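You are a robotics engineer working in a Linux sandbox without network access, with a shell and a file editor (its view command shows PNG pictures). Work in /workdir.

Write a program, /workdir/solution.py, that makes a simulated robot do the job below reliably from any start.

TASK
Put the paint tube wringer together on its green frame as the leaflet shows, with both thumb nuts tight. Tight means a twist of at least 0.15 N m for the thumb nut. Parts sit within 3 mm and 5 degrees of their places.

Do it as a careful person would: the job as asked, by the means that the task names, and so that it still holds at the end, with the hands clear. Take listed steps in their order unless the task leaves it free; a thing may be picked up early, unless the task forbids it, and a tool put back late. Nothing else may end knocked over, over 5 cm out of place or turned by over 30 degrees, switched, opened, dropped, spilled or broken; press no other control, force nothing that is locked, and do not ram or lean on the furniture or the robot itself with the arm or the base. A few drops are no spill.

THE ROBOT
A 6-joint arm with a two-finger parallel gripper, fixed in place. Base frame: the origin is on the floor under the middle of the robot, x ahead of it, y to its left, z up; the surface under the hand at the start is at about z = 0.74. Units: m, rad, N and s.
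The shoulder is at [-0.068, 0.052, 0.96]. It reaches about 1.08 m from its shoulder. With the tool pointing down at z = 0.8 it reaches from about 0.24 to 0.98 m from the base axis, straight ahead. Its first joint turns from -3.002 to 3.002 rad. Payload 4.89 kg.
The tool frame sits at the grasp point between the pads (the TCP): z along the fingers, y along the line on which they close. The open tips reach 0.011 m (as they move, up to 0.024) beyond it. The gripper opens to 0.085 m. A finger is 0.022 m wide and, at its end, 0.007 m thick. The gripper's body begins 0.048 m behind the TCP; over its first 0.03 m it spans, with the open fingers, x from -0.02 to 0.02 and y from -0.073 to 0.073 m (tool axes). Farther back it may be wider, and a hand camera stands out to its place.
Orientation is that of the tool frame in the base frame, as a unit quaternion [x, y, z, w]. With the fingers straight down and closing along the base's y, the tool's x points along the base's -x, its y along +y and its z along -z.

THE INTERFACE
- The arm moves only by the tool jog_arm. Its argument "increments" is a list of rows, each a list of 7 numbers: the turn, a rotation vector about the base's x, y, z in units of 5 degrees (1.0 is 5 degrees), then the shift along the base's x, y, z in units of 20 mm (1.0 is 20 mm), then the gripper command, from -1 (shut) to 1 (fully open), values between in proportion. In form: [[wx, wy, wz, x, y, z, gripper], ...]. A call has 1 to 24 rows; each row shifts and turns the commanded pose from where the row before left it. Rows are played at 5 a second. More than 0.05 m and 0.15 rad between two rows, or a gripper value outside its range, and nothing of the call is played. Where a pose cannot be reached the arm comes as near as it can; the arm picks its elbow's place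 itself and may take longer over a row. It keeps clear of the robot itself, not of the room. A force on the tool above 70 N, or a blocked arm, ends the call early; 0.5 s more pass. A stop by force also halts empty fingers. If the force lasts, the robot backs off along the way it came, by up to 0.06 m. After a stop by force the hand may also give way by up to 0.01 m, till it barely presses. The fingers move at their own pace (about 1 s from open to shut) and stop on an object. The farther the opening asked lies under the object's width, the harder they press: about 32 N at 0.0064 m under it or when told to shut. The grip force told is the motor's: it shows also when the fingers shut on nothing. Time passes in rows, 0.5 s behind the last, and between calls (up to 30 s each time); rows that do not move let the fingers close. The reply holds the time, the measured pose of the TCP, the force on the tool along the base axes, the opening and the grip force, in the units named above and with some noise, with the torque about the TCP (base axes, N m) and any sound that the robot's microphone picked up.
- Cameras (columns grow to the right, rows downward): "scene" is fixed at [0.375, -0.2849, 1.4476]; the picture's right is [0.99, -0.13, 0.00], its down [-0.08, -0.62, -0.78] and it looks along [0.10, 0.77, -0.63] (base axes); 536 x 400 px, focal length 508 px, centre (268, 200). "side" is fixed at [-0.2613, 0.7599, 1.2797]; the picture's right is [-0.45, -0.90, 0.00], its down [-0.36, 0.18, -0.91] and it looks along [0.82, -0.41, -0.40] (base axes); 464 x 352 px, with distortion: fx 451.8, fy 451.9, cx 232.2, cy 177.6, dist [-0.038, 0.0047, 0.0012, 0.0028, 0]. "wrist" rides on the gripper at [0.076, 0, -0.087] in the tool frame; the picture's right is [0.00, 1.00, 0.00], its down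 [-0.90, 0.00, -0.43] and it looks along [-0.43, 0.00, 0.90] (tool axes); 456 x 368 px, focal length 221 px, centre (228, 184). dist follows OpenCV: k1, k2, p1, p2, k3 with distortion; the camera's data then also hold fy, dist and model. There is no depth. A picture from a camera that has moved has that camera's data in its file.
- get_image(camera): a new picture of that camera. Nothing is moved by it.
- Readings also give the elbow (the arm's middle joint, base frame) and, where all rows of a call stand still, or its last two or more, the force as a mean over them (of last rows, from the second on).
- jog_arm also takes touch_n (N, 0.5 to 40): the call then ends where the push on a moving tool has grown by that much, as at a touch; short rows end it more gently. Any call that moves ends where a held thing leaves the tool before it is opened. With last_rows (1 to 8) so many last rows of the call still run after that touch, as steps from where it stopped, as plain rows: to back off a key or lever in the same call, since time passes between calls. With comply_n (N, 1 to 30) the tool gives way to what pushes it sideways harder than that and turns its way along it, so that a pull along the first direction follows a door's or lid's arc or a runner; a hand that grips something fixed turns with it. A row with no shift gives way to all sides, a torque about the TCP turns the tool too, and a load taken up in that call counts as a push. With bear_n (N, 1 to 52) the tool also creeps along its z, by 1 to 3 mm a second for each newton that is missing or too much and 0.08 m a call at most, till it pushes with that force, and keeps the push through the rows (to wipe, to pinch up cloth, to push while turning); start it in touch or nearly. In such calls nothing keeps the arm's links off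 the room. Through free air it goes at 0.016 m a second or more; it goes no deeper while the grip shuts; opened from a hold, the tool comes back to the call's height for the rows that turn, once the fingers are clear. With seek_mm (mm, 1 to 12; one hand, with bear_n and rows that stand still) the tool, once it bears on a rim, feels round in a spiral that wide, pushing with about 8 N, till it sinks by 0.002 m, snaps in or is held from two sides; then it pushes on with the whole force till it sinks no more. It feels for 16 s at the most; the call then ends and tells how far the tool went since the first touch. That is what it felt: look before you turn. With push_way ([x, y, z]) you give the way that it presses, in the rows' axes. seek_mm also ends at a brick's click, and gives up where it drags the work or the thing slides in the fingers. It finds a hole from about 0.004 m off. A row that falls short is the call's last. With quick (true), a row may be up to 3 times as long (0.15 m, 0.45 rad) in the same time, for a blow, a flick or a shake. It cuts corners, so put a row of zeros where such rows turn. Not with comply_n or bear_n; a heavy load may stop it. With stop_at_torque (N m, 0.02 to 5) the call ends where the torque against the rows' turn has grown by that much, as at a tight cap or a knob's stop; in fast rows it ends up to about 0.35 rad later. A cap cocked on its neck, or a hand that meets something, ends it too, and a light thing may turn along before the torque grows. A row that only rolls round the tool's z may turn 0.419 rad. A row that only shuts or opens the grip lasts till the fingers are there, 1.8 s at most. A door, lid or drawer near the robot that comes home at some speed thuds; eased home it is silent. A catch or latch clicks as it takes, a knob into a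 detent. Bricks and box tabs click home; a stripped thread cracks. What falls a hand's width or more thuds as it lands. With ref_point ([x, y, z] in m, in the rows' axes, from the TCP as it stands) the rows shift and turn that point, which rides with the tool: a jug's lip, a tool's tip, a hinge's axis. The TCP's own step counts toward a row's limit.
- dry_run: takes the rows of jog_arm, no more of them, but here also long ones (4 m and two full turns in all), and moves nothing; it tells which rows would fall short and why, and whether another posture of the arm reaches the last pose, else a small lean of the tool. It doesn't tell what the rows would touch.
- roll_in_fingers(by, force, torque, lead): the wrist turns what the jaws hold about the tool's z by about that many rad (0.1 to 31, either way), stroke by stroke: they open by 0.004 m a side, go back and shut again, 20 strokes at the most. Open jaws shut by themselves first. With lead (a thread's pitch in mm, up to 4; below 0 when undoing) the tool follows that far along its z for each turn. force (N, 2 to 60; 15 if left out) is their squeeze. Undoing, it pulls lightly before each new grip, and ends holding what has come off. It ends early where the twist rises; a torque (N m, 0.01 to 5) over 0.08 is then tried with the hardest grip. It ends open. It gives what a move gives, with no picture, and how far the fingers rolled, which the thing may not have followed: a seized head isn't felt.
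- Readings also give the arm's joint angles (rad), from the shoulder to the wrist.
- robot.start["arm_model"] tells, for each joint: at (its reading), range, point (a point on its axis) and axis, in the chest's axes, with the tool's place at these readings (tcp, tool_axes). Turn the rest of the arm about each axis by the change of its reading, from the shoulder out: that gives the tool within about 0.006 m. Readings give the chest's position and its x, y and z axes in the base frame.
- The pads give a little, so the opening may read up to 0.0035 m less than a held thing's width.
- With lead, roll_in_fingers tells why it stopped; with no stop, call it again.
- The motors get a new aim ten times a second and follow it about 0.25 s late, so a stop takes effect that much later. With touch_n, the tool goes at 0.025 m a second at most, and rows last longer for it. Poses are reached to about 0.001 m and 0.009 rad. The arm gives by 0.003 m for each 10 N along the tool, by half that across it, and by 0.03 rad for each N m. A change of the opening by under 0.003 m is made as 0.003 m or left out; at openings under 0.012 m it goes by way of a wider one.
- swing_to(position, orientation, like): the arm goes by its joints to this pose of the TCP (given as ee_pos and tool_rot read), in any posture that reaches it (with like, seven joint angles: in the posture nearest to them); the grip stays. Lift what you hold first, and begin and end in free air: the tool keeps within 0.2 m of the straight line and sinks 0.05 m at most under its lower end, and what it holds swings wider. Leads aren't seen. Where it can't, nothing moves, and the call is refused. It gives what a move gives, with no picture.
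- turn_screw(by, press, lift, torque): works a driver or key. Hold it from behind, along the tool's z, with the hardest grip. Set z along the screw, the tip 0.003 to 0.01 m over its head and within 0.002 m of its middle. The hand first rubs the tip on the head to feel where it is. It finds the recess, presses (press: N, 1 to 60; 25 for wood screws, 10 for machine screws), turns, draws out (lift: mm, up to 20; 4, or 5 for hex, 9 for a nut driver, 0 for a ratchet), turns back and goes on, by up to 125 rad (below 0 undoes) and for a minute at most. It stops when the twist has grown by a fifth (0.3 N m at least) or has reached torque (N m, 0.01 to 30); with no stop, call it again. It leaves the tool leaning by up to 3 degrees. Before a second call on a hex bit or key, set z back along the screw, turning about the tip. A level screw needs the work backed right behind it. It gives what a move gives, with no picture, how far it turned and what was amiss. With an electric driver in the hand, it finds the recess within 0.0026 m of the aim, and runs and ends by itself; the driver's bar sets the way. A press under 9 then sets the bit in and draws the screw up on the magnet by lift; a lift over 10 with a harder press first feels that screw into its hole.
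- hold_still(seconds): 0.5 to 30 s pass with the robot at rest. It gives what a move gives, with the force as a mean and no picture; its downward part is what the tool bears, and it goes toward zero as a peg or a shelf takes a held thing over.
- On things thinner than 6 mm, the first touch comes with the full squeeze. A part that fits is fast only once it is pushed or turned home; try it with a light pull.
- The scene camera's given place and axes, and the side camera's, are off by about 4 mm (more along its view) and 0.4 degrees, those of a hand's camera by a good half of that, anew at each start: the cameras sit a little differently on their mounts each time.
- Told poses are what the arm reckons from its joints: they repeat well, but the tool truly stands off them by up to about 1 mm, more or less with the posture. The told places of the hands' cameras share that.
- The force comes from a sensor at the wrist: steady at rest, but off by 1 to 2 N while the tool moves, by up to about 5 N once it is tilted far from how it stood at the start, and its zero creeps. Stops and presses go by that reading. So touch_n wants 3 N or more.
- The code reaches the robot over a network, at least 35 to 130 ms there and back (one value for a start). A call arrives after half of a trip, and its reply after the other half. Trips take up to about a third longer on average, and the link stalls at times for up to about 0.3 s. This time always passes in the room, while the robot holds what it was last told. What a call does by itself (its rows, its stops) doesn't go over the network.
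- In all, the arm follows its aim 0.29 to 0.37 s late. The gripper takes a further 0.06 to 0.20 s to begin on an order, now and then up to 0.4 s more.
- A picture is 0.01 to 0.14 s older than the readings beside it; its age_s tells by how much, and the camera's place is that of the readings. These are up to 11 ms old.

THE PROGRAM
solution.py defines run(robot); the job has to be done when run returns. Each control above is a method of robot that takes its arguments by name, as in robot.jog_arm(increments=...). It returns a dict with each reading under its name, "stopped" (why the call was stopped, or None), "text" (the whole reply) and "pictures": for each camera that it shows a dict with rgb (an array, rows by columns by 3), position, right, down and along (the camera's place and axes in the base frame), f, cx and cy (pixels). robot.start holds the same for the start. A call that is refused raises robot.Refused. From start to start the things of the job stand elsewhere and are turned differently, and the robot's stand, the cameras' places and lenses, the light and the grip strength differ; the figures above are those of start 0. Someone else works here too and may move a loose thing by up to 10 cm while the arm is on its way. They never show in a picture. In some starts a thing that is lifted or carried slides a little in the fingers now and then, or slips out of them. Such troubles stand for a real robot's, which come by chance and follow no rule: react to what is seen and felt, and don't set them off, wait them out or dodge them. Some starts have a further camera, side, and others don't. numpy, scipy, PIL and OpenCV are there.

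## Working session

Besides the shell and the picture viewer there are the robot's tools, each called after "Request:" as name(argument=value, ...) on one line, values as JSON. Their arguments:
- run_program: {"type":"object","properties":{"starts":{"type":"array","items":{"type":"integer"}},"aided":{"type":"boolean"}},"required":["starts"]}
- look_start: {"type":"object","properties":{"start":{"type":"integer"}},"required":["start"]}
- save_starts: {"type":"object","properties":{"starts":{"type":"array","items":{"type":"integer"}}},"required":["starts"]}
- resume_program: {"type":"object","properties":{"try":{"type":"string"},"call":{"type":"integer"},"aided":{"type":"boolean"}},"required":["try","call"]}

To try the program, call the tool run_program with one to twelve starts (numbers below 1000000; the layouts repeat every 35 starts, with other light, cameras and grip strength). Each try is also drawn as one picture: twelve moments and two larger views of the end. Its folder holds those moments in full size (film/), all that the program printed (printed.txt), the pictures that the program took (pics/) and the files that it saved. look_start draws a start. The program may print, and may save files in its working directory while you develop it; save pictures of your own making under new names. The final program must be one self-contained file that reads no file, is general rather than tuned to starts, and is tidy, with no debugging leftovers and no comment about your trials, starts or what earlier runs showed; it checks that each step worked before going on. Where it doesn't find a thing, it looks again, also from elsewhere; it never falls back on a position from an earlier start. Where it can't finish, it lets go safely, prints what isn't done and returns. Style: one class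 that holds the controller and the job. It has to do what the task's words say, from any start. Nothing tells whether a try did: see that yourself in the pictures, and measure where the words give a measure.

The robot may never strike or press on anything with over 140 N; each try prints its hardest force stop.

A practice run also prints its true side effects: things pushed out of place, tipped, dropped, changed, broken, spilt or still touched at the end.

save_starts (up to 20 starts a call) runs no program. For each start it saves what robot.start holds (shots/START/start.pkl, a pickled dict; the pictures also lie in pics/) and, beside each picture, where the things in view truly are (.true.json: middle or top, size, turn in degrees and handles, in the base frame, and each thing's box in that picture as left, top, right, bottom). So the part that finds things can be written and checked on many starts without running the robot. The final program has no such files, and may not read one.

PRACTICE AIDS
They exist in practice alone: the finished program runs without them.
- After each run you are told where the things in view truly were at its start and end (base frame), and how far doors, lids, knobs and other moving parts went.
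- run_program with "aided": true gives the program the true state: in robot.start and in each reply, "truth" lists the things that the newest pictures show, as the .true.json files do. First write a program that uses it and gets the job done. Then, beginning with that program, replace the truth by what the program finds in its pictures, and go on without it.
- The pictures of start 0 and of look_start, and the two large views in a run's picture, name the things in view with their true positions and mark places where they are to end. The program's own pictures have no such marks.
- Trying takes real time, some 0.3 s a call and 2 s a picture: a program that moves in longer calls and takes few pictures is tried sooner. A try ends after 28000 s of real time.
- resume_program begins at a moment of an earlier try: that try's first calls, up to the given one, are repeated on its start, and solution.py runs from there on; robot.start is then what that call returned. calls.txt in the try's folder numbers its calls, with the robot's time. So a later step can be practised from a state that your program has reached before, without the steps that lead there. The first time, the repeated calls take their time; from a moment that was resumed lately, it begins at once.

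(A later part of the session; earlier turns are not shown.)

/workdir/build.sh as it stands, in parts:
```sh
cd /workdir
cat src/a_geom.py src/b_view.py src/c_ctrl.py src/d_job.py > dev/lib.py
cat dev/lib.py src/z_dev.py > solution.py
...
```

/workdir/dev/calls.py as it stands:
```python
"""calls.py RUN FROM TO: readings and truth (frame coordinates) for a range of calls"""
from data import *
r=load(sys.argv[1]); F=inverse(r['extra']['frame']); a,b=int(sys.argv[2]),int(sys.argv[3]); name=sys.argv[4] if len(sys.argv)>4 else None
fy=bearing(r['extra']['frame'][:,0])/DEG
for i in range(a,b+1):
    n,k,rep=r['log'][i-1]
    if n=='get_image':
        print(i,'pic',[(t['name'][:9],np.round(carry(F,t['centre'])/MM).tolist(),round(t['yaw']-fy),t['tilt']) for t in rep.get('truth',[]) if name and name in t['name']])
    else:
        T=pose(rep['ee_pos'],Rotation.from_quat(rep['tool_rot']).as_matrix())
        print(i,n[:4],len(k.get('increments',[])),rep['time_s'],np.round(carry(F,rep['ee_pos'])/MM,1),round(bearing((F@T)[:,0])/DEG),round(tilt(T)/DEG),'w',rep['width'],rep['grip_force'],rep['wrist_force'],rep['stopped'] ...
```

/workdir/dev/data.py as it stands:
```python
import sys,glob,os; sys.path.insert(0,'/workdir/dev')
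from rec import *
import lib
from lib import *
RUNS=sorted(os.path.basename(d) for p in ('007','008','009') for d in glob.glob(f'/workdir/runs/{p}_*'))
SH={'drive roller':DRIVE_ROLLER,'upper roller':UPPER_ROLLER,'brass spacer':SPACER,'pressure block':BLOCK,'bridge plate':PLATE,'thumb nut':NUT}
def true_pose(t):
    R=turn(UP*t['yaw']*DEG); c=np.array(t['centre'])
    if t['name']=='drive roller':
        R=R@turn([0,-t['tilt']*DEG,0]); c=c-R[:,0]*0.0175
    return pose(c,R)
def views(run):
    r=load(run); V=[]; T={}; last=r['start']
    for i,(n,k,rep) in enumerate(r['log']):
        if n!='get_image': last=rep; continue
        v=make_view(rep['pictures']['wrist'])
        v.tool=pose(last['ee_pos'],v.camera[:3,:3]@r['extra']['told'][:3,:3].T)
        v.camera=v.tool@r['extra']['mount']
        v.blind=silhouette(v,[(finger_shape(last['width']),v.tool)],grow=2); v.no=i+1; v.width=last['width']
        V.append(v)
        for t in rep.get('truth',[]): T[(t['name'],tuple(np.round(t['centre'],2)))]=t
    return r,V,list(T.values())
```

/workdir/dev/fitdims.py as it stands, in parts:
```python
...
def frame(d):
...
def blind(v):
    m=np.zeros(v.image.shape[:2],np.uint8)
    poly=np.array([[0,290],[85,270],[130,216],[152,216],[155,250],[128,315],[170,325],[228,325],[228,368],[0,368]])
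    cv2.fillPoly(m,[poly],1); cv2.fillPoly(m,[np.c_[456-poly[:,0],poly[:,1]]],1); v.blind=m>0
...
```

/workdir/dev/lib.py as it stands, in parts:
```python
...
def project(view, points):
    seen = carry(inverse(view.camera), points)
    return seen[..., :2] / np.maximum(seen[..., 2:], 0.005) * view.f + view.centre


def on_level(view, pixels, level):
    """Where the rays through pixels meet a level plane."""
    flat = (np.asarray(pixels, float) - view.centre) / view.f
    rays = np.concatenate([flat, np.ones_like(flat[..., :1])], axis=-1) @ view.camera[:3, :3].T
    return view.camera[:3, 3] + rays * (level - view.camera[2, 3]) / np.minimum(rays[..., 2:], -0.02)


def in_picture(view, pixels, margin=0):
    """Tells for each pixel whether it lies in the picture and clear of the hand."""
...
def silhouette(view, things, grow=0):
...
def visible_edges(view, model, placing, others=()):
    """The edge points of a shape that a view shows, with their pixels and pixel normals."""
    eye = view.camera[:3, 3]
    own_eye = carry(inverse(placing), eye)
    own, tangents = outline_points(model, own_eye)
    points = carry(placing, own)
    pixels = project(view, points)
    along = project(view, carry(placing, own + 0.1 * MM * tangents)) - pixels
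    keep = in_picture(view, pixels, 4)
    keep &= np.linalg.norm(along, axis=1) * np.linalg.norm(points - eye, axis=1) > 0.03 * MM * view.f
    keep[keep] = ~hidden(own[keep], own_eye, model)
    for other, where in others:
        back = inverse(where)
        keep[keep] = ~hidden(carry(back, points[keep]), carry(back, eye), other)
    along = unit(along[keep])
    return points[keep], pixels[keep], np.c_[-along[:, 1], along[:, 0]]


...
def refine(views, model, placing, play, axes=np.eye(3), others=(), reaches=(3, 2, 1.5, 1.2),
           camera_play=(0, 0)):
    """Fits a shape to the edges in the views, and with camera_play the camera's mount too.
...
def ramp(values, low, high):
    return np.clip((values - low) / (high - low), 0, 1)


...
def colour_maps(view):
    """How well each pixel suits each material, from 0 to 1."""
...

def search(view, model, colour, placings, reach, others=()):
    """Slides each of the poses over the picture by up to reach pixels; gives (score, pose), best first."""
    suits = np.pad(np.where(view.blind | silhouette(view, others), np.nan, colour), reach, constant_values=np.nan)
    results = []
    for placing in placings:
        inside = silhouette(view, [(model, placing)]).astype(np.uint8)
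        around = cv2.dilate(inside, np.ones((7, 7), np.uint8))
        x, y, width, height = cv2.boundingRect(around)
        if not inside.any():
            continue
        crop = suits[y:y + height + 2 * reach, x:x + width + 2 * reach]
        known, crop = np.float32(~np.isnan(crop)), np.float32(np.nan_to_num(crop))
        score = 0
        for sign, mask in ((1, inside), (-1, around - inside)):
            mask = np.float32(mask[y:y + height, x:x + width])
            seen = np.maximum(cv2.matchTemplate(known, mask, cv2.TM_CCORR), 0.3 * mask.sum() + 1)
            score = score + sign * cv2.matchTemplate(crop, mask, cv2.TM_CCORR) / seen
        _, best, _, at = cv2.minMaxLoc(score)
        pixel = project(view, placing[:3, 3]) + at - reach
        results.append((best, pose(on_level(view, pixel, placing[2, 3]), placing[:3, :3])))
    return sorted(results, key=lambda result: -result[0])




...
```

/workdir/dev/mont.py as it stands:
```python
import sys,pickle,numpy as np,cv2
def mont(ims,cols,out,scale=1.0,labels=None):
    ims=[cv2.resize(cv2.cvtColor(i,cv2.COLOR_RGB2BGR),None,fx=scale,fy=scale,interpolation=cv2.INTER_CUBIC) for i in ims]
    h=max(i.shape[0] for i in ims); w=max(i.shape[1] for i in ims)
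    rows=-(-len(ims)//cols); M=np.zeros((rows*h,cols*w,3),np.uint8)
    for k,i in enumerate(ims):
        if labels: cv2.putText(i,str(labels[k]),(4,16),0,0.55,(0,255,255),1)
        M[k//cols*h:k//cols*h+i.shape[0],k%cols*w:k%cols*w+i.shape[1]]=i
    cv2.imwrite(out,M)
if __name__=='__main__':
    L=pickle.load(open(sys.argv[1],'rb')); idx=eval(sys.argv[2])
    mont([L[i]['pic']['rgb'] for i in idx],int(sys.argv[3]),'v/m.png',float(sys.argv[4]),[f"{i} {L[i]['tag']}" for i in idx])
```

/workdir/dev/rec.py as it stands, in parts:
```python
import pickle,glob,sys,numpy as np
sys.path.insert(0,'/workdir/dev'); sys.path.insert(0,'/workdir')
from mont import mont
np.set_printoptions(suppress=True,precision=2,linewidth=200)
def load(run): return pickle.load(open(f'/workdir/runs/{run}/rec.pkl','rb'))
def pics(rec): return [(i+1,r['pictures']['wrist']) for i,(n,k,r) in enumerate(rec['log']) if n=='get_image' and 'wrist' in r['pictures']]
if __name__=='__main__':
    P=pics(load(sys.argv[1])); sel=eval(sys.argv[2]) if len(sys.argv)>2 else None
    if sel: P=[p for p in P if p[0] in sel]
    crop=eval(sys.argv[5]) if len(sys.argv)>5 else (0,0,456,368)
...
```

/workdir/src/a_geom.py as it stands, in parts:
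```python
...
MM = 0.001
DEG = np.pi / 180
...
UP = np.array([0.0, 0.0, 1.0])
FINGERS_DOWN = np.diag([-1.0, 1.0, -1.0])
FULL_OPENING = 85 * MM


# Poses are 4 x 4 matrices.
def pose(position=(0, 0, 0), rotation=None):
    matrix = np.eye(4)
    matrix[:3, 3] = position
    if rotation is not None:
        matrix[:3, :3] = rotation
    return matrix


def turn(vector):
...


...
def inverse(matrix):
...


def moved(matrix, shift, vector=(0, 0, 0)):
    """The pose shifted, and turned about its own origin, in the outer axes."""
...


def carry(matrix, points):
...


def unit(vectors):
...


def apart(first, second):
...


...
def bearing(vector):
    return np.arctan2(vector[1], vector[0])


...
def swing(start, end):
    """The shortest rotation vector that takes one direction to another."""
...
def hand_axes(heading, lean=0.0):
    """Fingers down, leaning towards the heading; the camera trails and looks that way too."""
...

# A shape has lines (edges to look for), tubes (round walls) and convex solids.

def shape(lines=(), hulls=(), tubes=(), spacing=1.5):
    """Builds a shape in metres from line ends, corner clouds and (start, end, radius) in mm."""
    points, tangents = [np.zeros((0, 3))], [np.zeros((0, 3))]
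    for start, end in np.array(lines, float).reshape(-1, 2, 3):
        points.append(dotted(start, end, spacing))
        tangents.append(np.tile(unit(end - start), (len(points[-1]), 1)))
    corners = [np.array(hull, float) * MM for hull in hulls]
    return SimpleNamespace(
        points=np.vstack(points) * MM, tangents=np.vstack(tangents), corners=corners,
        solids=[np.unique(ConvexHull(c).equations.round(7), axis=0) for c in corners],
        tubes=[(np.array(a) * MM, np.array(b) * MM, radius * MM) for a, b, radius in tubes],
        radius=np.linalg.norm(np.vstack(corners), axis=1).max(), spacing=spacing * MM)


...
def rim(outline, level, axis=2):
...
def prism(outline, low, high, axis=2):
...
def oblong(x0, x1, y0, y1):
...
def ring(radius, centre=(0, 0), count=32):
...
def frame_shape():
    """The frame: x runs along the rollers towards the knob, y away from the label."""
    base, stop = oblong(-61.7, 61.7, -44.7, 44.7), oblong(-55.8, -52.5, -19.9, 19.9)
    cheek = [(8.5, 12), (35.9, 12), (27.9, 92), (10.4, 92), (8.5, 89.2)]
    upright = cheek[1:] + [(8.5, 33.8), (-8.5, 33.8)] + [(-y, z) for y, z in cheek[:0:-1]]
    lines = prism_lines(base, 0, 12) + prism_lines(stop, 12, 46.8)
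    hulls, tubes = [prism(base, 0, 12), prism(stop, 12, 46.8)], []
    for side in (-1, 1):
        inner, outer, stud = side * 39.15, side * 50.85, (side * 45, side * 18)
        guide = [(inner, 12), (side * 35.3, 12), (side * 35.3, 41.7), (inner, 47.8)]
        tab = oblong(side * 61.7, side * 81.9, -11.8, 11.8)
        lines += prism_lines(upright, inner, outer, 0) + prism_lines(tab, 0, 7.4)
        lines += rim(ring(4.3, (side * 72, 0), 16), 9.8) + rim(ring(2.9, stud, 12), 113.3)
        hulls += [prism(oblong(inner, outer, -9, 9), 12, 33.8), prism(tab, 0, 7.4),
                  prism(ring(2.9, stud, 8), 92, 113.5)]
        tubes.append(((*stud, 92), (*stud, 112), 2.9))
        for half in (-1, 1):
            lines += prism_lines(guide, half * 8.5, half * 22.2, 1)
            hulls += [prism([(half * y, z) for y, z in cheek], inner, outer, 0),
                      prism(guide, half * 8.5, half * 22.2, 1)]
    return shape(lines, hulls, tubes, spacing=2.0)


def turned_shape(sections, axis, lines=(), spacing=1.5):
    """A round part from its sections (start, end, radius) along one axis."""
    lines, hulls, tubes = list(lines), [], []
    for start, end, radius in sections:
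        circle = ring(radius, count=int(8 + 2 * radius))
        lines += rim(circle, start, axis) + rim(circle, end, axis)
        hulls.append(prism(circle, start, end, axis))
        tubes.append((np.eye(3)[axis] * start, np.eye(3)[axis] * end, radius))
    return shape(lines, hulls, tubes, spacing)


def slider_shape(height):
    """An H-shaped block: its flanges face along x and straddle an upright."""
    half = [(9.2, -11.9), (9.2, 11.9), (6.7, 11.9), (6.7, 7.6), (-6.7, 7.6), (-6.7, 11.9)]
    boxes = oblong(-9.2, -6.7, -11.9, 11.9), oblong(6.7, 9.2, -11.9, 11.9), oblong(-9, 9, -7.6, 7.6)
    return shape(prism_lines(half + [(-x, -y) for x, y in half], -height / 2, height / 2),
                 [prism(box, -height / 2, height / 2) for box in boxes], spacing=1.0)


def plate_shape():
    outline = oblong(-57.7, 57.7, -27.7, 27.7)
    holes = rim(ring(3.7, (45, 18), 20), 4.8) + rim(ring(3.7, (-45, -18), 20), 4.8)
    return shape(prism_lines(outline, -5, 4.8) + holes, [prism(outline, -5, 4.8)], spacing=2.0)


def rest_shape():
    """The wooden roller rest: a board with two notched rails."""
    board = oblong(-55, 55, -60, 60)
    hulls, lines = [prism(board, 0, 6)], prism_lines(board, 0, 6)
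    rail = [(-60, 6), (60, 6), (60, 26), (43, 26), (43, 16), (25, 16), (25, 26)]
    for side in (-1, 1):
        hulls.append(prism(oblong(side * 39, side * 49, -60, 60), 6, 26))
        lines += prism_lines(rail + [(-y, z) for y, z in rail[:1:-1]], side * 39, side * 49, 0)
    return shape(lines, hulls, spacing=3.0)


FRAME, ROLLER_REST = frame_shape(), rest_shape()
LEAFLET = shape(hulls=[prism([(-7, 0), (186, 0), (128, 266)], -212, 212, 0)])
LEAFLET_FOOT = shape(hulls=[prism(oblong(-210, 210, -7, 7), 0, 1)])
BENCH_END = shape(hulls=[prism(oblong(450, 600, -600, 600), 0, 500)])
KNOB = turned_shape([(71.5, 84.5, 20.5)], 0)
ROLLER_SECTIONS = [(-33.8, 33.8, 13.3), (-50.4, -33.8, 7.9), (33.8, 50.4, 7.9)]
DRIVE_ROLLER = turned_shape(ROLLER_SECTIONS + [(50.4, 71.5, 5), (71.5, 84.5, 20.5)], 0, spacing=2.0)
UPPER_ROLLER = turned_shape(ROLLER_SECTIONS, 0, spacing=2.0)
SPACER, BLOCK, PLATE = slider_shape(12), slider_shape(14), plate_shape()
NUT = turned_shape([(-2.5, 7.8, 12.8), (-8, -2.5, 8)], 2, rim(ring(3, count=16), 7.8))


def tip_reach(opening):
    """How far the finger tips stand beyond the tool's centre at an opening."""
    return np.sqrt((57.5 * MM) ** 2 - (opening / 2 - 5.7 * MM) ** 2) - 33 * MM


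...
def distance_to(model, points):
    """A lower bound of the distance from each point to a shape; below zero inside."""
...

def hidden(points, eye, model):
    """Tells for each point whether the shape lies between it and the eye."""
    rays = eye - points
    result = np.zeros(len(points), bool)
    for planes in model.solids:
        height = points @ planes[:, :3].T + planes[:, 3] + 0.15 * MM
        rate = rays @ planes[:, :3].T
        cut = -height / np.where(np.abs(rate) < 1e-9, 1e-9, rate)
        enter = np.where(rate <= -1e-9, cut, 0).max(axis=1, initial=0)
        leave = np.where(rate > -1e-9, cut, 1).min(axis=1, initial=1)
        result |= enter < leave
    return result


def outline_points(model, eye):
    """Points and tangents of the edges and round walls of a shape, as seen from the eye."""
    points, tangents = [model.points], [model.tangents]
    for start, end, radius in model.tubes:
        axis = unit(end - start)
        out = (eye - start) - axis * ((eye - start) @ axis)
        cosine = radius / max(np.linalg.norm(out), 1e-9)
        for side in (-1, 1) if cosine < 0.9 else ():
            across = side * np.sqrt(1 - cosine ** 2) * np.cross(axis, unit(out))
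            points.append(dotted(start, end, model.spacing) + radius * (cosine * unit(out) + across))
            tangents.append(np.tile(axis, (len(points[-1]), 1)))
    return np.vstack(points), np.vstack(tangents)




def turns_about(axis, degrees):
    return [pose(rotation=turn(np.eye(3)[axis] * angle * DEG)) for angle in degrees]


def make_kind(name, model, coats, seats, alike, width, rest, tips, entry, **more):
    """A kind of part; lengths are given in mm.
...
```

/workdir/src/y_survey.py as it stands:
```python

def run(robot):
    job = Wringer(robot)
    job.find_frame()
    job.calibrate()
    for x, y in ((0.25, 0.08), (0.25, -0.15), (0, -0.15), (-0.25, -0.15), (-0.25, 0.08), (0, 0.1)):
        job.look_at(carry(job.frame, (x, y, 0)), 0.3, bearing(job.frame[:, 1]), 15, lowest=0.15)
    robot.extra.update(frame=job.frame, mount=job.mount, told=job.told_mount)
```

```bash
cd /workdir/dev && grep -n "upper roller" -A8 ../runs/015_start8/notes.txt | cut -c1-150 | sed -n '18,34p'; grep "\] \(grip\|sight\|closed\|down\)" ../runs/015_start8/notes.txt | sed -n 5,16p | cut -c1-120; grep "insert thumb" ../runs/015_start7/notes.txt | cut -c1-150; python3 - <<'E'
from data import *
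r=load('015_start8'); m=r['start']['arm_model']
for k in m: print(k,np.round(m[k],3).tolist() if not isinstance(m[k],str) else m[k])
E
```

```text
39-[66] found pressure block [-205.  -21.    7.] 0.5
40-[66] grip brass spacer 3 tilt 0 direct True gap 13.0
--
66:[112] grip upper roller 26 tilt 10 direct True gap 6.9
67:[114] sight upper roller 0.38 [-1.8 -1.2 -0. ]
68:[114] grip upper roller 18 tilt 10 direct True gap 6.7
69:[116] sight upper roller 0.33 [-0.7  1.4  0. ]
70:[116] grip upper roller 19 tilt 10 direct True gap 8.2
71:[118] sight upper roller 0.32 [-0.2 -0.1  0. ]
72-[120] down [0.1 0.4 0.1] [0.1, 0.9, 0.3]
73-[121] closed 0.0264 37.1 [0.4, 0.6, 0.2]
74-[123] hold 0.3 [ 9.4 -0.2 16. ] [-0.8 -0.2  0. ] [-0.  -0.  -0.3] 0.0264
75-[125] hold 0.55 [ 9.8 -0.1 16. ] [ 0.4  0.1 -0. ] [ 0.  -0.2  0.3] 0.0264
76-[125] line up: frame 0.69 [-0.83 -0.13 -0.09] 0.05 off [ -0.7   0.3 -36.8]
77-[132] settled [ 0.58 -0.    0.27] 0.3
78-[133] hold 0.56 [ 9.7 -0.1 16. ] [-0.1 -0.   0. ] [ 0.  -0.1  0.1] 0.0264
79-[133] line up: frame 0.7 [-0.62  0.08 -0.22] 0.08 off [0.8 0.1 0.2]
[43] grip brass spacer 5 tilt 0 direct True gap 18.8
[45] sight brass spacer 0.62 [-0.5  0.5  0. ]
[47] down [0.1 0.2 0.6] [0.2, 0.8, 0.3]
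[48] closed 0.0 29.9 [-0.1, 0.5, -0.1]
[50] grip brass spacer 21 tilt 0 direct True gap 19.1
[53] sight brass spacer 0.0 [0. 0. 0.]
[66] grip brass spacer 3 tilt 0 direct True gap 13.0
[68] sight brass spacer 0.67 [-0.1  0.3 -0. ]
[70] down [0.5 0.5 0.2] [0.3, 0.5, 0.5]
[71] closed 0.0189 36.4 [0.1, 0.4, 0.3]
[89] grip brass spacer 1 tilt 0 direct True gap 17.0
[91] sight brass spacer 0.72 [-0.4 -0.4 -0. ]
[170] insert thumb nut (0, 0) short 12.3 [0.7 0.3] [-0.9, -1.8, 0.0] [0.14, -0.04, 0.02]
[179] insert thumb nut (0, 0) short 11.9 [0.5 0.6] [-1.4, -1.0, -0.6] [0.07, -0.05, 0.01]
[185] insert thumb nut (0.9, 0) short 12.3 [ 0.9 -0.1] [-1.1, -0.5, 0.5] [0.12, -0.08, 0.01]
[193] insert thumb nut (-0.9, 0) short 6.8 [0.1 1.2] [-2.8, -4.6, 0.9] [0.15, -0.07, 0.04]
[221] insert thumb nut (0, 0) short 7.0 [0.8 0.2] [-3.4, 0.1, 1.1] [0.06, -0.02, 0.03]
at [-0.214, -0.155, 0.0, 1.733, 1.578, 1.571, -0.215]
range [[-2.967, 2.967], [-1.658, 1.955], [0.0, 0.0], [0.035, 2.862], [-1.152, 4.765], [-2.967, 2.967], [-3.054, 3.054]]
point [[0.06, 0.0, 0.0], [0.089, 0.135, 0.0], [0.089, 0.135, 0.0], [-0.003, 0.021, 0.42], [0.38, -0.062, 0.417], [0.407, 0.062, 0.417], [0.505, 0.04, 0.317]]
axis [[0.0, 0.0, 1.0], [0.213, 0.977, 0.0], [0.0, 0.0, 0.0], [0.213, 0.977, 0.0], [-0.213, -0.977, 0.0], [-0.977, 0.213, -0.0], [0.0, -0.0, -1.0]]Traceback (most recent call last):
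  File "<stdin>", line 3, in <module>
    return _wrapfunc(a, 'round', decimals=decimals, out=out)
    return _wrapit(obj, method, *args, **kwds)
    result = getattr(arr, method)(*args, **kwds)
numpy._core._exceptions._UFuncOutputCastingError: Cannot cast ufunc 'multiply' output from dtype('float64') to dtype('bool') with casting rule 'same_kind'
```

```bash
cd /workdir/dev && python3 calls.py 015_start8 45 53 spacer | cut -c1-200; python3 calls.py 015_start8 118 137 upper | grep -v "^1[23][0-9] jog_ [23] " | cut -c1-170;  python3 calls.py 015_start7 167 170 nut | cut -c1-200; python3 calls.py 015_start7 192 193 nut | cut -c1-200; python3 rec.py 015_start8 "[114,118,123,133]" 4 0.75; python3 - <<'E'
from data import *
r=load('015_start8'); m=r['start']['arm_model']; print(m['tcp'])
E
```

```text
45 pic [('brass spa', [-137.0, -30.0, 6.0], 155, 0), ('brass spa', [-180.0, 99.0, 6.0], -5, 0)]
46 jog_ 4 115.6 [-137.9  -30.9   65.6] -114 0 w 0.0356 0.1 [0.1, 0.4, 0.1]  
47 jog_ 9 118.1 [-137.9  -30.6   29.8] -114 0 w 0.0356 0.0 [0.2, 0.8, 0.3]  
48 jog_ 2 119.9 [-137.9  -30.6   29.8] -114 0 w 0.0 29.9 [-0.1, 0.5, -0.1]  
49 jog_ 2 121.6 [-137.9  -30.6   29.8] -114 0 w 0.0348 0.1 [0.1, 0.6, 0.2]  
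50 jog_ 8 123.9 [-137.9  -30.5   85.8] -114 0 w 0.0348 0.1 [0.5, 0.5, -0.2]  
51 jog_ 24 129.6 [-137.7  -30.3   86. ] 65 0 w 0.0348 0.1 [0.3, 0.5, -0.6]  
52 jog_ 2 130.7 [-137.7  -30.3   86. ] 65 0 w 0.0348 0.0 [0.2, 0.4, -0.5]  
53 pic [('brass spa', [-132.0, 30.0, 6.0], 154, 0), ('brass spa', [-180.0, 99.0, 6.0], -5, 0)]
118 pic [('upper rol', [44.0, -84.0, 13.0], -12, 0)]
119 jog_ 4 257.6 [ 52.6 -95.6  67.1] 169 10 w 0.0428 0.0 [0.3, 0.8, 0.6]  
120 jog_ 9 260.1 [ 52.3 -89.7  31.7] 169 10 w 0.0428 0.1 [0.1, 0.9, 0.3]  
122 jog_ 8 264.2 [ 53.3 -99.6  85.9] 169 10 w 0.0264 36.3 [0.4, 0.6, -1.4]  
123 pic [('upper rol', [44.0, -95.0, 67.0], -12, 0)]
124 jog_ 11 267.2 [  9.8   0.4 156.7] 180 0 w 0.0264 36.6 [0.6, 0.2, -1.1]  
125 pic [('upper rol', [1.0, 1.0, 138.0], 0, 10)]
126 jog_ 7 269.6 [  8.7  -0.4 120.3] -180 1 w 0.0264 37.0 [0.6, 0.6, -1.0]  
133 pic [('upper rol', [0.0, -1.0, 101.0], 0, 11)]
134 jog_ 4 279.2 [  9.6   0.2 120. ] -180 1 w 0.0264 37.1 [0.3, 0.7, -1.1]  
167 pic [('thumb nut', [-45.0, -16.0, 125.0], 53, 0), ('thumb nut', [-144.0, -168.0, 7.0], 109, 0)]
168 jog_ 4 320.2 [-44.7 -15.6 145.4] -90 0 w 0.0256 33.2 [-0.2, -0.8, -0.4]  
169 jog_ 10 321.9 [-45.  -16.3 142. ] -90 0 w 0.0256 34.2 [-1.1, -1.3, 0.4] stopped in row 6: the force on the tool changed by as much as was asked; the commanded pose now lies on the row's line, as f
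170 jog_ 8 323.3 [-45.  -16.5 141.8] -90 0 w 0.0256 33.8 [-0.9, -1.8, 0.0] stopped in row 4: the force on the tool changed by as much as was asked; the commanded pose now lies on the row's line, as fa
192 jog_ 8 350.8 [-44.8 -17.2 136.4] -91 0 w 0.0256 34.4 [-3.1, -4.3, 0.7] stopped in row 6: the force on the tool changed by as much as was asked; the commanded pose now lies on the row's line, as fa
193 jog_ 5 352.2 [-44.9 -17.1 136.3] -91 0 w 0.0256 33.8 [-2.8, -4.6, 0.9] stopped in row 4: the force on the tool changed by as much as was asked; the commanded pose now lies on the row's line, as fa
[0.5051, 0.0403, 0.175]
```

View /workdir/v/m.png

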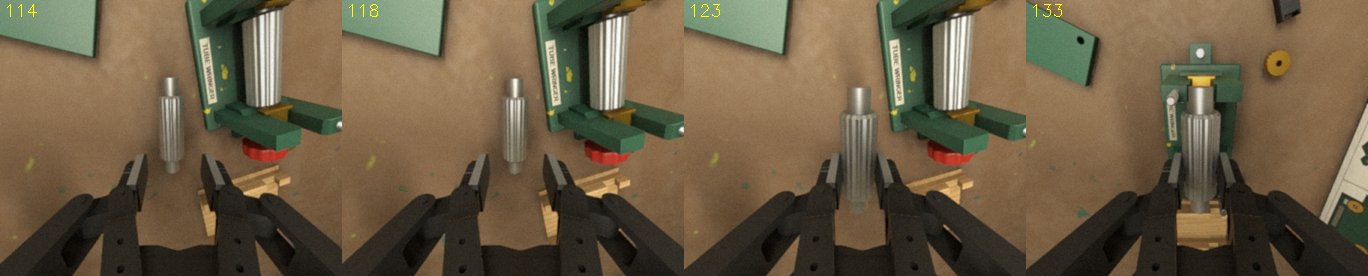

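```bash
cd /workdir && cat > solution.py <<'E'
import numpy as np
def run(robot):
    X=np.array([.7071,-.7071,0]); Y=np.array([.7071,.7071,0]); Z=np.array([0,0,1.]); O=np.array([.608,.552,.74]); R=np.array([X,Y,Z])
    out=open('notes.txt','w')
    def show(r):
        print(np.round(R@(r['ee_pos']-O)*1000,1),np.round(R@r['wrist_force'],1),np.round(R@r['wrist_torque'],2),r['width'],r['stopped'],file=out)
        print('   ',[l for l in r['text'].split('\n') if l.split(':')[0] not in ('ee_pos','tool_rot','wrist_force','wrist_torque','width','grip_force','joint angles','elbow','chest position','chest axes')],[k for k in r if k not in robot.start],file=out)
    def pic():
        r=robot.get_image(camera='wrist')
        for t in r['truth']:
            if t['centre'][2]>0.83: print('  truth',t['name'],np.round(R@(t['centre']-O)*1000,1),t['yaw'],t['tilt'],file=out)
    show(robot.start); pic()
    show(robot.jog_arm(increments=[[0,0,0,0,0,0,-1]]*6,bear_n=8,seek_mm=4)); pic()
    show(robot.jog_arm(increments=[[0,0,0,0,0,0,-1]]*3)); pic()
E
```

```text
(no output)
```

Request:
resume_program(try="015_start7", call=170, aided=true)

```text
start 7: the program ran to its end; ended at 328 s after 5 calls; force stops 0; side effects: wr nut0 is still touched; picture: runs/016_start7/film.png
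truly, at the start (base frame, m): drive roller middle [0.727, 0.274, 0.757], turned -131.0 degrees; upper roller middle [0.571, 0.389, 0.753], turned -176.0 degrees; brass spacer middle [0.485, 0.522, 0.746], turned -133.0 degrees; pressure block middle [0.53, 0.452, 0.747], turned 21.0 degrees; brass spacer middle [0.396, 0.426, 0.746], turned 48.0 degrees; pressure block middle [0.512, 0.327, 0.747], turned -120.0 degrees; bridge plate middle [0.749, 0.544, 0.745], turned -41.0 degrees; thumb nut middle [0.492, 0.666, 0.748], turned 8.0 degrees; thumb nut middle [0.387, 0.534, 0.748], turned 64.0 degrees; roller rest middle [0.742, 0.403, 0.753], turned -45.0 degrees
truly, at the end (base frame, m): drive roller middle [0.62, 0.539, 0.782], turned -45.0 degrees; upper roller middle [0.608, 0.552, 0.81], turned 135.0 degrees; brass spacer middle [0.576, 0.583, 0.796], turned 135.0 degrees; pressure block middle [0.576, 0.584, 0.825], turned 135.0 degrees; brass spacer middle [0.64, 0.519, 0.796], turned 135.0 degrees; pressure block middle [0.64, 0.52, 0.825], turned -45.0 degrees; bridge plate middle [0.609, 0.552, 0.838], turned -45.0 degrees; thumb nut middle [0.564, 0.571, 0.857], turned 5.0 degrees; thumb nut middle [0.387, 0.534, 0.748], turned 64.0 degrees; roller rest middle [0.742, 0.403, 0.753], turned -45.0 degrees; leaflet middle [0.875, 0.679, 0.873], turned -41.0 degrees; red colour block middle [0.297, 0.834, 0.748], turned -39.0 degrees; pink colour block middle [0.357, 0.894, 0.748], turned -52.0 degrees; teal colour block middle [0.237, 0.774, 0.748], turned -39.0 degrees; yellow colour block middle [0.417, 0.955, 0.748], turned -42.0 degrees
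```

```bash
cd /workdir && cat runs/016*/notes.txt | cut -c1-600
```

```text
[-44.7 -17.3 142.7] [ 0.6 -1.9  0. ] [0.13 0.07 0.02] 0.0256 stopped in row 4: the force on the tool changed by as much as was asked; the commanded pose now lies on the row's line, as far along as the tool got
    ['time_s: 323.3', "joints allow a turn about the tool's z of: [3.142, -2.793]", "stopped in row 4: the force on the tool changed by as much as was asked; the commanded pose now lies on the row's line, as far along as the tool got"] []
  truth bridge plate [ 0.7  0.7 98. ] -45.0 0
  truth thumb nut [-44.5 -17.7 122. ] 8.0 1
  truth leaflet [ 99.  278.6 133. ] -41.0 0
[-44.6 -18.  137.1] [-0.1 -0.5  1. ] [0.11 0.01 0.01] 0.0256 stopped in row 6: it sank and bears again, or is held from two sides; the commanded pose is now the measured one
    ['time_s: 326.1', 'mean force: [-2.7, -1.74, 5.75]', "joints allow a turn about the tool's z of: [3.142, -2.793]", 'the tool went since the first touch: [-0.0007, -0.0006, -0.0057]', 'stopped in row 6: it sank and bears again, or is held from two sides; the commanded pose is now the measured one'] ['mean force', 'the tool went since the first touch', 'stopped in row 6']
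  truth bridge plate [ 0.7  0.7 98. ] -45.0 0
  truth thumb nut [-44.5 -17.7 117. ] 5.0 0
  truth leaflet [ 99.  278.6 133. ] -41.0 0
[-44.7 -18.  137.1] [-0.5 -0.6  0.3] [ 0.15 -0.12  0.03] 0.0256 None
    ['time_s: 327.5', 'mean force: [-0.45, -0.17, 0.4]', "joints allow a turn about the tool's z of: [3.142, -2.793]"] ['mean force']
  truth bridge plate [ 0.7  0.7 98. ] -45.0 0
  truth thumb nut [-44.5 -17.7 117. ] 5.0 0
  truth leaflet [ 99.  278.6 133. ] -41.0 0
```

```bash
cd /workdir && mkdir -p old && cp -r src old/src_v1 && cp dev/lib.py old/lib_v1.py && rm src/y_survey.py && python3 - <<'E'
p='src/a_geom.py'; s=open(p).read()
s=s.replace('''import numpy as np
from scipy.spatial import ConvexHull''','''import numpy as np
from scipy.ndimage import gaussian_filter
from scipy.spatial import ConvexHull''')
s=s.replace('''FULL_OPENING = 85 * MM
''','''FULL_OPENING = 85 * MM
LEANS = (-56 * DEG, 36 * DEG)
''')
s=s.replace('''# A shape has lines (edges to look for), tubes (round walls) and convex solids.

def shape(lines=(), hulls=(), tubes=(), spacing=1.5):''','''def grid(*axes):
    return np.stack(np.meshgrid(*axes, indexing="ij"), axis=-1)


# A shape has lines (edges to look for), tubes (round walls), convex solids and a rough colour.

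def shape(lines=(), hulls=(), tubes=(), spacing=1.5, tone="any"):''')
s=s.replace("max(), spacing=spacing * MM)","max(), spacing=spacing * MM, tone=tone)")
s=s.replace("return shape(lines, hulls, tubes, spacing=2.0)",'return shape(lines, hulls, tubes, 2.0, "green")')
s=s.replace("def turned_shape(sections, axis, lines=(), spacing=1.5):","def turned_shape(sections, axis, tone, lines=(), spacing=2.0):")
s=s.replace("return shape(lines, hulls, tubes, spacing)","return shape(lines, hulls, tubes, spacing, tone)")
s=s.replace("def slider_shape(height):","def slider_shape(height, tone):").replace("for box in boxes], spacing=1.0)","for box in boxes], spacing=1.0, tone=tone)")
s=s.replace("[prism(outline, -5, 4.8)], spacing=2.0)",'[prism(outline, -5, 4.8)], spacing=2.0, tone="green")')
s=s.replace("""    holes = rim(ring(3.7, (45, 18), 20), 4.8) + rim(ring(3.7, (-45, -18), 20), 4.8)
""","""    holes = [line for side, level in product((-1, 1), (-5, 4.8))
             for line in rim(ring(3.7, (side * 45, side * 18), 24), level)]
""")
s=s.replace("return shape(lines, hulls, spacing=3.0)",'return shape(lines, hulls, spacing=3.0, tone="wood")')
a=s.index("FRAME, ROLLER_REST ="); b=s.index("def tip_reach")
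s=s[:a]+'''FRAME, ROLLER_REST = frame_shape(), rest_shape()
LEAFLET = shape(hulls=[prism([(-7, 0), (186, 0), (128, 266)], -212, 212, 0)])
LEAFLET_FOOT = shape(hulls=[prism(oblong(-210, 210, -7, 7), 0, 1)])
TABLE_TOP = shape(hulls=[prism(oblong(-900, 900, -900, 900), -100, 0)])
BENCH_END = shape(hulls=[prism(oblong(450, 600, -600, 600), 0, 500)])
KNOB = turned_shape([(71.5, 84.5, 20.5)], 0, "red")
ROLLER_SECTIONS = [(-33.8, 33.8, 13.3), (-50.4, -33.8, 7.9), (33.8, 50.4, 7.9)]
DRIVE_ROLLER = turned_shape(ROLLER_SECTIONS + [(50.4, 71.5, 5), (71.5, 84.5, 20.5)], 0, "grey")
UPPER_ROLLER = turned_shape(ROLLER_SECTIONS, 0, "grey")
SPACER, BLOCK, PLATE = slider_shape(12, "yellow"), slider_shape(14, "grey"), plate_shape()
NUT = turned_shape([(-2.5, 7.8, 12.8), (-8, -2.5, 8)], 2, "yellow",
                   rim(ring(3, count=16), 7.8) + rim(ring(3, count=16), -8), spacing=1.5)


'''+s[b:]
a=s.index("def hidden("); b=s.index("def outline_points")
s=s[:a]+'''def gap_to(things, points, limit):
    """The distance from each point to the nearest of the things, up to a limit."""
    gaps = np.full(len(points), float(limit))
    for model, placing in things:
        near = np.linalg.norm(points - placing[:3, 3], axis=1) < model.radius + limit
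        if near.any():
            gaps[near] = np.minimum(gaps[near], distance_to(model, carry(inverse(placing), points[near])))
    return gaps


def first_hit(starts, rays, model):
    """How many of its own lengths each ray runs till it enters the shape; infinite if it misses."""
    result = np.full(len(rays), np.inf)
    for planes in model.solids:
        height = starts @ planes[:, :3].T + planes[:, 3] + 0.15 * MM
        rate = rays @ planes[:, :3].T
        cut = -height / np.where(np.abs(rate) < 1e-9, 1e-9, rate)
        enter = np.where(rate <= -1e-9, cut, 0).max(axis=1, initial=0)
        leave = np.where(rate > -1e-9, cut, np.inf).min(axis=1, initial=np.inf)
        result = np.where(enter < leave, np.minimum(result, enter), result)
    return result


def hidden(points, eye, things):
    """Tells for each point whether one of the things lies between it and the eye."""
    result = np.zeros(len(points), bool)
    for model, placing in things:
        own = carry(inverse(placing), points[~result])
        result[~result] = first_hit(own, carry(inverse(placing), eye) - own, model) < 1
    return result


def underside(model, placing):
    return carry(placing, np.vstack(model.corners))[:, 2].min()


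'''+s[b:]
a=s.index("\n\n\n\ndef turns_about")
s=s[:a]+'''

# The kinds of parts

def turns_about(axis, degrees):
    return [pose(rotation=turn(np.eye(3)[axis] * angle * DEG)) for angle in degrees]


def make_kind(name, model, coats, seats, flips, spans, attitudes, tips, entry, give, spin=None, offsets=(0,)):
    """A kind of part; lengths are given in mm.

    coats: its colours, each with the shape that bears it. seats: its places on the frame.
    flips: the axes about which a half turn leaves it as it was. spin: its axis, if it is round.
    spans: its width along each axis on which the fingers may close; the first suits the seat.
    attitudes: the ways it lies on a table, each a turn in degrees with the number of times that
    it must be tipped over from there; the first is upright.
    tips, offsets: the level of the finger tips on it, and their places along it.
    entry: how far over its seat it first meets the frame. give: how far short still counts as home.
    """
    spins = [pose()] if spin is None else turns_about(spin, range(0, 360, 10))
    halves = [pose()] + [turns_about(axis, [180])[0] for axis in flips]
    alike = [half @ same for half, same in product(halves, spins)]
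    lying = [pose(rotation=turn(np.array(vector) * DEG)) for vector, _ in attitudes]
    return SimpleNamespace(
        name=name, shape=model, coats=coats, seats=[pose(np.array(seat) * MM) for seat in seats],
        small=model.radius < 0.03, spin=spin, spins=spins, alike=alike,
        spans=[(axis, width * MM) for axis, width in spans],
        attitudes=[moved(placing, -UP * underside(model, placing)) for placing in lying],
        downs=np.array([-(placing @ same)[2, :3] for placing, same in product(lying, alike)]),
        tippings=np.repeat([count for _, count in attitudes], len(alike)),
        tips=tips * MM, offsets=np.array(offsets) * MM, entry=entry * MM, give=give * MM)


UPRIGHT = ((0, 0, 0), 0)
SLIDER_ATTITUDES = [UPRIGHT, ((0, 90, 0), 1), ((90, 0, 0), 1)]
DRIVE = make_kind("drive roller", DRIVE_ROLLER, {"steel": UPPER_ROLLER, "red": KNOB}, [(1, 0, 42)], (),
                  [(1, 27)], [((0, -3.9, 0), 0)], tips=-8, entry=58, give=3.5, spin=0, offsets=(6, 0, -8, 14))
UPPER = make_kind("upper roller", UPPER_ROLLER, {"steel": UPPER_ROLLER}, [(0, 0, 70)], (2,),
                  [(1, 27)], [UPRIGHT], tips=-8, entry=30, give=6, spin=0, offsets=(0, -10, 10))
SPACERS = make_kind("brass spacer", SPACER, {"brass": SPACER}, [(-45, 0, 56), (45, 0, 56)], (0, 1, 2),
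                    [(0, 19), (1, 24), (2, 12)], SLIDER_ATTITUDES, tips=0, entry=42, give=7)
BLOCKS = make_kind("pressure block", BLOCK, {"black": BLOCK}, [(-45, 0, 85), (45, 0, 85)], (0, 1, 2),
                   [(0, 19), (1, 24), (2, 14)], SLIDER_ATTITUDES, tips=-0.5, entry=14, give=6)
BRIDGE = make_kind("bridge plate", PLATE, {"pale green": PLATE}, [(0, 0, 97)], (2,),
                   [(1, 56), (2, 10)], [UPRIGHT, ((0, 90, 0), 1), ((0, 180, 0), 2), ((90, 0, 0), 2)],
                   tips=-3.5, entry=22, give=5, offsets=(0, -12, 12, -24, 24))
NUTS = make_kind("thumb nut", NUT, {"brass": NUT}, [(-45, -18, 117), (45, 18, 117)], (),
                 [(1, 26), (2, 16)], [UPRIGHT, ((0, 90, 0), 1), ((0, 49, 0), 1), ((0, 180, 0), 2)],
                 tips=-4, entry=6, give=3.8, spin=2)
LEAFLET_ORDER = (DRIVE, SPACERS, UPPER, BLOCKS, BRIDGE, NUTS)
CLOSING_ALONG = hand_axes(np.pi / 2), FINGERS_DOWN, turn([np.pi / 2, 0, 0]) @ FINGERS_DOWN


def levelled(kind, placing):
    """A round part's pose, turned about its axis so that its y is level."""
    if kind.spin is None:
        return placing
    axis = placing[:3, kind.spin]
    slope = np.arccos(np.clip(axis[2], -1, 1)) - (np.pi / 2 if kind.spin == 0 else 0)
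    return pose(placing[:3, 3], turn(UP * bearing(axis)) @ turn([0, slope, 0]))


def skew(kind, first, second):
    """How far two poses of a part are turned apart, turns that leave it as it was aside."""
    traces = np.einsum("ij,kij->k", first[:3, :3].T @ second[:3, :3], np.array(kind.alike)[:, :3, :3])
    return np.arccos(np.clip((traces.max() - 1) / 2, -1, 1))


def laying(kind, held):
    """The best way to lay down a part that has this pose in the tool: the tippings left, and the hand's lean."""
    downs = kind.downs @ held[:3, :3].T
    leans = np.arctan2(downs[:, 0], downs[:, 2])
    possible = (np.abs(downs[:, 1]) < 0.2) & (leans > LEANS[0]) & (leans < LEANS[1])
    best = np.where(possible, kind.tippings + np.abs(leans) / 10 + np.abs(downs[:, 1]), np.inf).argmin()
    return (kind.tippings[best], leans[best]) if possible[best] else (3, 0.0)


'''
open(p,'w').write(s)

p='src/b_view.py'; s=open(p).read()
s=s.replace('''    keep[keep] = ~hidden(own[keep], own_eye, model)
    for other, where in others:
        back = inverse(where)
        keep[keep] = ~hidden(carry(back, points[keep]), carry(back, eye), other)
''','''    keep[keep] = ~hidden(points[keep], eye, [(model, placing), *others])
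''').replace('''    own_eye = carry(inverse(placing), eye)
    own, tangents = outline_points(model, own_eye)
''','''    own, tangents = outline_points(model, carry(inverse(placing), eye))
''')
s=s.replace('''def on_level(view, pixels, level):
    """Where the rays through pixels meet a level plane."""
    flat = (np.asarray(pixels, float) - view.centre) / view.f
    rays = np.concatenate([flat, np.ones_like(flat[..., :1])], axis=-1) @ view.camera[:3, :3].T
''','''def pixel_rays(view, pixels):
    flat = (np.asarray(pixels, float) - view.centre) / view.f
    return np.concatenate([flat, np.ones_like(flat[..., :1])], axis=-1) @ view.camera[:3, :3].T


def on_level(view, pixels, level):
    """Where the rays through pixels meet a level plane."""
    rays = pixel_rays(view, pixels)
''')
a=s.index("def search(")
s=s[:a]+'''def clues(view, colours, things=(), tone=None):
    """The view with three layers: how each pixel suits the colours, whether that tells anything
    (it doesn't on the hand or on known things of that tone), and how high it meets a known thing."""
    level, alike = np.zeros(view.blind.shape, np.float32), np.zeros(view.blind.shape, np.uint8)
    eye = view.camera[:3, 3]
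    for model, placing in things:
        rows, columns = np.nonzero(silhouette(view, [(model, placing)]))
        rays = pixel_rays(view, np.c_[columns, rows])
        runs = first_hit(carry(inverse(placing), eye), rays @ placing[:3, :3], model)
        heights = eye[2] + runs * np.minimum(rays[:, 2], -0.02)
        nearer = heights > level[rows, columns]
        level[rows[nearer], columns[nearer]] = heights[nearer]
        alike[rows[nearer], columns[nearer]] = model.tone in (tone, "any")
    suits = np.max([colour_maps(view)[colour] for colour in colours], axis=0)
    telling = ~view.blind & (cv2.dilate(alike, np.ones((5, 5), np.uint8)) == 0)
    layers = np.float32(np.dstack([suits, telling, cv2.dilate(level, np.ones((3, 3), np.uint8))]))
    return SimpleNamespace(**{**vars(view), "layers": layers})


def evidence(view, points, level):
    """For a table of points: the colour's evidence and its weight, which is zero where a known
    thing rises above the level."""
    suits, weight, cover = cv2.split(cv2.remap(view.layers, np.float32(project(view, points)), None, cv2.INTER_LINEAR))
    weight = weight * (cover < level + 2 * MM)
    return np.array([suits * weight, weight])


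def search(views, model, placings, shifts):
    """Tries poses that share one place at each of the shifts; gives (score, pose), best first.

    The score tells how much more the shape's inside suits the colour than its surroundings do.
    """
    place, cell = placings[0][:3, 3], max(MM, model.radius / 36)
    half, reach = int(1.1 * model.radius / cell) + 4, int(1.1 * np.linalg.norm(shifts, axis=1).max() / cell) + 1
    size, totals = 2 * (half + reach) + 1, 0
    for view in views:
        eye = view.camera[:3, 3]
        near = SimpleNamespace(camera=moved(view.camera, 0, swing(view.camera[:3, 2], unit(place - eye))),
                               f=np.linalg.norm(place - eye) / cell, centre=half + reach, blind=np.zeros((size, size)))
        suits, weight = evidence(view, eye + pixel_rays(near, grid(range(size), range(size))[..., ::-1]), place[2])
        columns, rows = (project(near, place + shifts) - half).round().clip(0, 2 * reach).astype(int).T
        scores = np.zeros((len(placings), len(shifts)))
        for score, placing in zip(scores, placings):
            inside = np.float32(silhouette(near, [(model, placing)])[reach:-reach, reach:-reach])
            for sign, mask in ((1, inside), (-1, cv2.dilate(inside, np.ones((7, 7), np.uint8)) - inside)):
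                seen = np.maximum(cv2.matchTemplate(weight, mask, cv2.TM_CCORR), 0.3 * mask.sum() + 1)
                score += sign * (cv2.matchTemplate(suits, mask, cv2.TM_CCORR) / seen)[rows, columns]
        totals = totals + scores / len(views)
    results = [(scores.max(), moved(placing, shifts[scores.argmax()])) for scores, placing in zip(totals, placings)]
    return sorted(results, key=lambda result: -result[0])


def shifts_within(across, upright, count=10):
    steps = np.linspace(-1, 1, 2 * count + 1)
    return grid(across * steps, across * steps, upright * steps[::2] if upright else [0.0]).reshape(-1, 3)


def exposure(view, model, placing, things):
    """The share of a shape that is in the picture and not behind the hand or the things."""
    points = carry(placing, model.points[::4]) + UP * 2 * MM
    shown = in_picture(view, project(view, points), 4)
    shown[shown] = ~hidden(points[shown], view.camera[:3, 3], things)
    return shown.mean()


def fit_part(views, kind, guesses, things, span, free=False, tries=3):
    """Fits a part within span of guesses that share one place: its pose and how sure that is.

    Unless it is free, the part keeps its height and turns only about the upright.
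    """
    model, best = kind.shape, SimpleNamespace(kind=kind, pose=guesses[0], score=0.0, free=free)
    worth = np.array([exposure(view, model, guesses[0], things) ** 2 / apart(view.camera, guesses[0]) for view in views])
    views = [views[k] for k in np.argsort(-worth)[:4] if worth[k] > 0.25 * worth.max()]
    axes, play = (np.eye(3), (3, 3, 3, 6, 6, 6)) if free else ([UP], (3, 3, 0.3, 0, 0, 6))
    starts, near = [], max(3 * MM, model.radius / 10)
    for score, start in search(views, model, guesses, shifts_within(span, free * span)) if views else ():
        if score > 0.05 and len(starts) < tries and all(skew(kind, start, other) > 18 * DEG for other in starts):
            starts.append(start)
    for start in starts:
        for step in (8, 4) if kind.small else (8, 4, 4, 2):
            turned = [moved(start, 0, sign * step * DEG * axis) for sign, axis in product((-1, 1), axes)]
            start = search(views, model, [start] + turned, shifts_within(near, free * near, 6))[0][1]
        fit = refine(views, model, start, play, others=things, reaches=(3, 3, 2, 1.5, 1.2))
        shade = search(views, model, [fit.pose], np.zeros((1, 3)))[0][0]
        whole = max(exposure(view, model, fit.pose, things) for view in views)
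        score = fit.share * np.sqrt(max(0.0, shade)) * ramp(whole, 0.1, 0.7)
        if score > best.score:
            best.pose, best.score = levelled(kind, fit.pose), score
            best.share, best.shade = fit.share, shade  #dbg
    return best


def all_yaws(placing):
    return [moved(placing, 0, UP * yaw * DEG) for yaw in range(0, 360, 12)]


def likely_places(views, kind, middle, span, things, count):
    """Where the views agree on a part's colour, within span of a pose on the table; the likeliest first."""
    cell = 5 * MM
    across = np.arange(-span, span, cell)
    own = grid(across, across, np.arange(6 * MM, 0.135, cell))
    cells = carry(middle, own).reshape(len(across), -1, 3)
    suits, weight = sum(evidence(view, cells, cells[..., 2]) for view in views)
    supports = [thing for thing in things if thing[0].tone != "any"]
    gaps = np.minimum(gap_to(supports, cells.reshape(-1, 3), 0.04), own[..., 2].ravel()).reshape(weight.shape)
    filled = (suits / (weight + 0.5)) ** 3 * ramp(gaps, 0.035, 0.012) * (gaps > 0)
    blur = 0.3 * kind.shape.radius / cell
    scores, cells = gaussian_filter(filled.reshape(own.shape[:3]), (blur, blur, 0.8)).ravel(), cells.reshape(-1, 3)
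    places = []
    while len(places) < count and scores.max() > 0.015:
        places.append(cells[scores.argmax()])
        print("   place", kind.name, np.round(places[-1] - middle[:3, 3], 3), round(scores.max(), 3))  #dbg
        scores[np.linalg.norm(cells - places[-1], axis=1) < kind.shape.radius + 0.012] = 0
    return places


# A chart is a map of the work area round the frame, seen from above.

CELL = 2 * MM
CHART = grid(np.arange(-0.48, 0.43, CELL), np.arange(-0.42, 0.27, CELL), [0.0])[:, :, 0].swapaxes(0, 1)


def chart(views, frame, colour, height, things):
    """The mean of a colour over the views at a height above the table; steep, near views count most."""
    points, sums = carry(frame, CHART + UP * height), 0
    for view in views:
        rays = view.camera[:3, 3] - points
        nearness = 0.3 * rays[..., 2] / (rays ** 2).sum(axis=2)
        sums = sums + evidence(clues(view, [colour], things), points, points[..., 2]) * nearness ** 3
    return np.float32(sums[0] / (sums[1] + 0.01))


def footprint(model, yaw, size):
    """A filter that weighs a shape's footprint against the band around it."""
    inside = np.zeros((2 * size + 1,) * 2, np.uint8)
    for corners in model.corners:
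        cells = (corners @ turn(UP * yaw).T)[:, :2] / CELL + size
        cv2.fillConvexPoly(inside, cv2.convexHull(cells.round().astype(np.int32)), 1)
    around = cv2.dilate(inside, np.ones((9, 9), np.uint8)) - inside
    return np.float32(inside / inside.sum() - around / around.sum())


def chart_peaks(views, frame, coats, height, yaws, things, count=1):
    """The poses on the table at which the charts best show all coats of a thing at a height."""
    charts = {colour: chart(views, frame, colour, height, things) for colour in coats}
    size = int(max(model.radius for model in coats.values()) / CELL) + 6
    scores = np.array([np.min([cv2.filter2D(charts[colour], -1, footprint(model, yaw * DEG, size))
                               for colour, model in coats.items()], axis=0) for yaw in yaws])
    best, peaks = scores.max(axis=0), []
    while len(peaks) < count and best.max() > 0.12:
        row, column = np.unravel_index(best.argmax(), best.shape)
        yaw = yaws[scores[:, row, column].argmax()]
        peaks.append(frame @ pose(CHART[row, column], turn(UP * yaw * DEG)))
        cv2.circle(best, (int(column), int(row)), size - 3, 0, -1)
    return peaks


'''
open(p,'w').write(s)
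E
tail -20 src/a_geom.py | head -5; grep -n "def outline_points" -A14 src/a_geom.py | tail -4
```

```text
    axis = placing[:3, kind.spin]
    slope = np.arccos(np.clip(axis[2], -1, 1)) - (np.pi / 2 if kind.spin == 0 else 0)
    return pose(placing[:3, 3], turn(UP * bearing(axis)) @ turn([0, slope, 0]))


308-    return np.vstack(points), np.vstack(tangents)
309-
310-
311-# The kinds of parts
```

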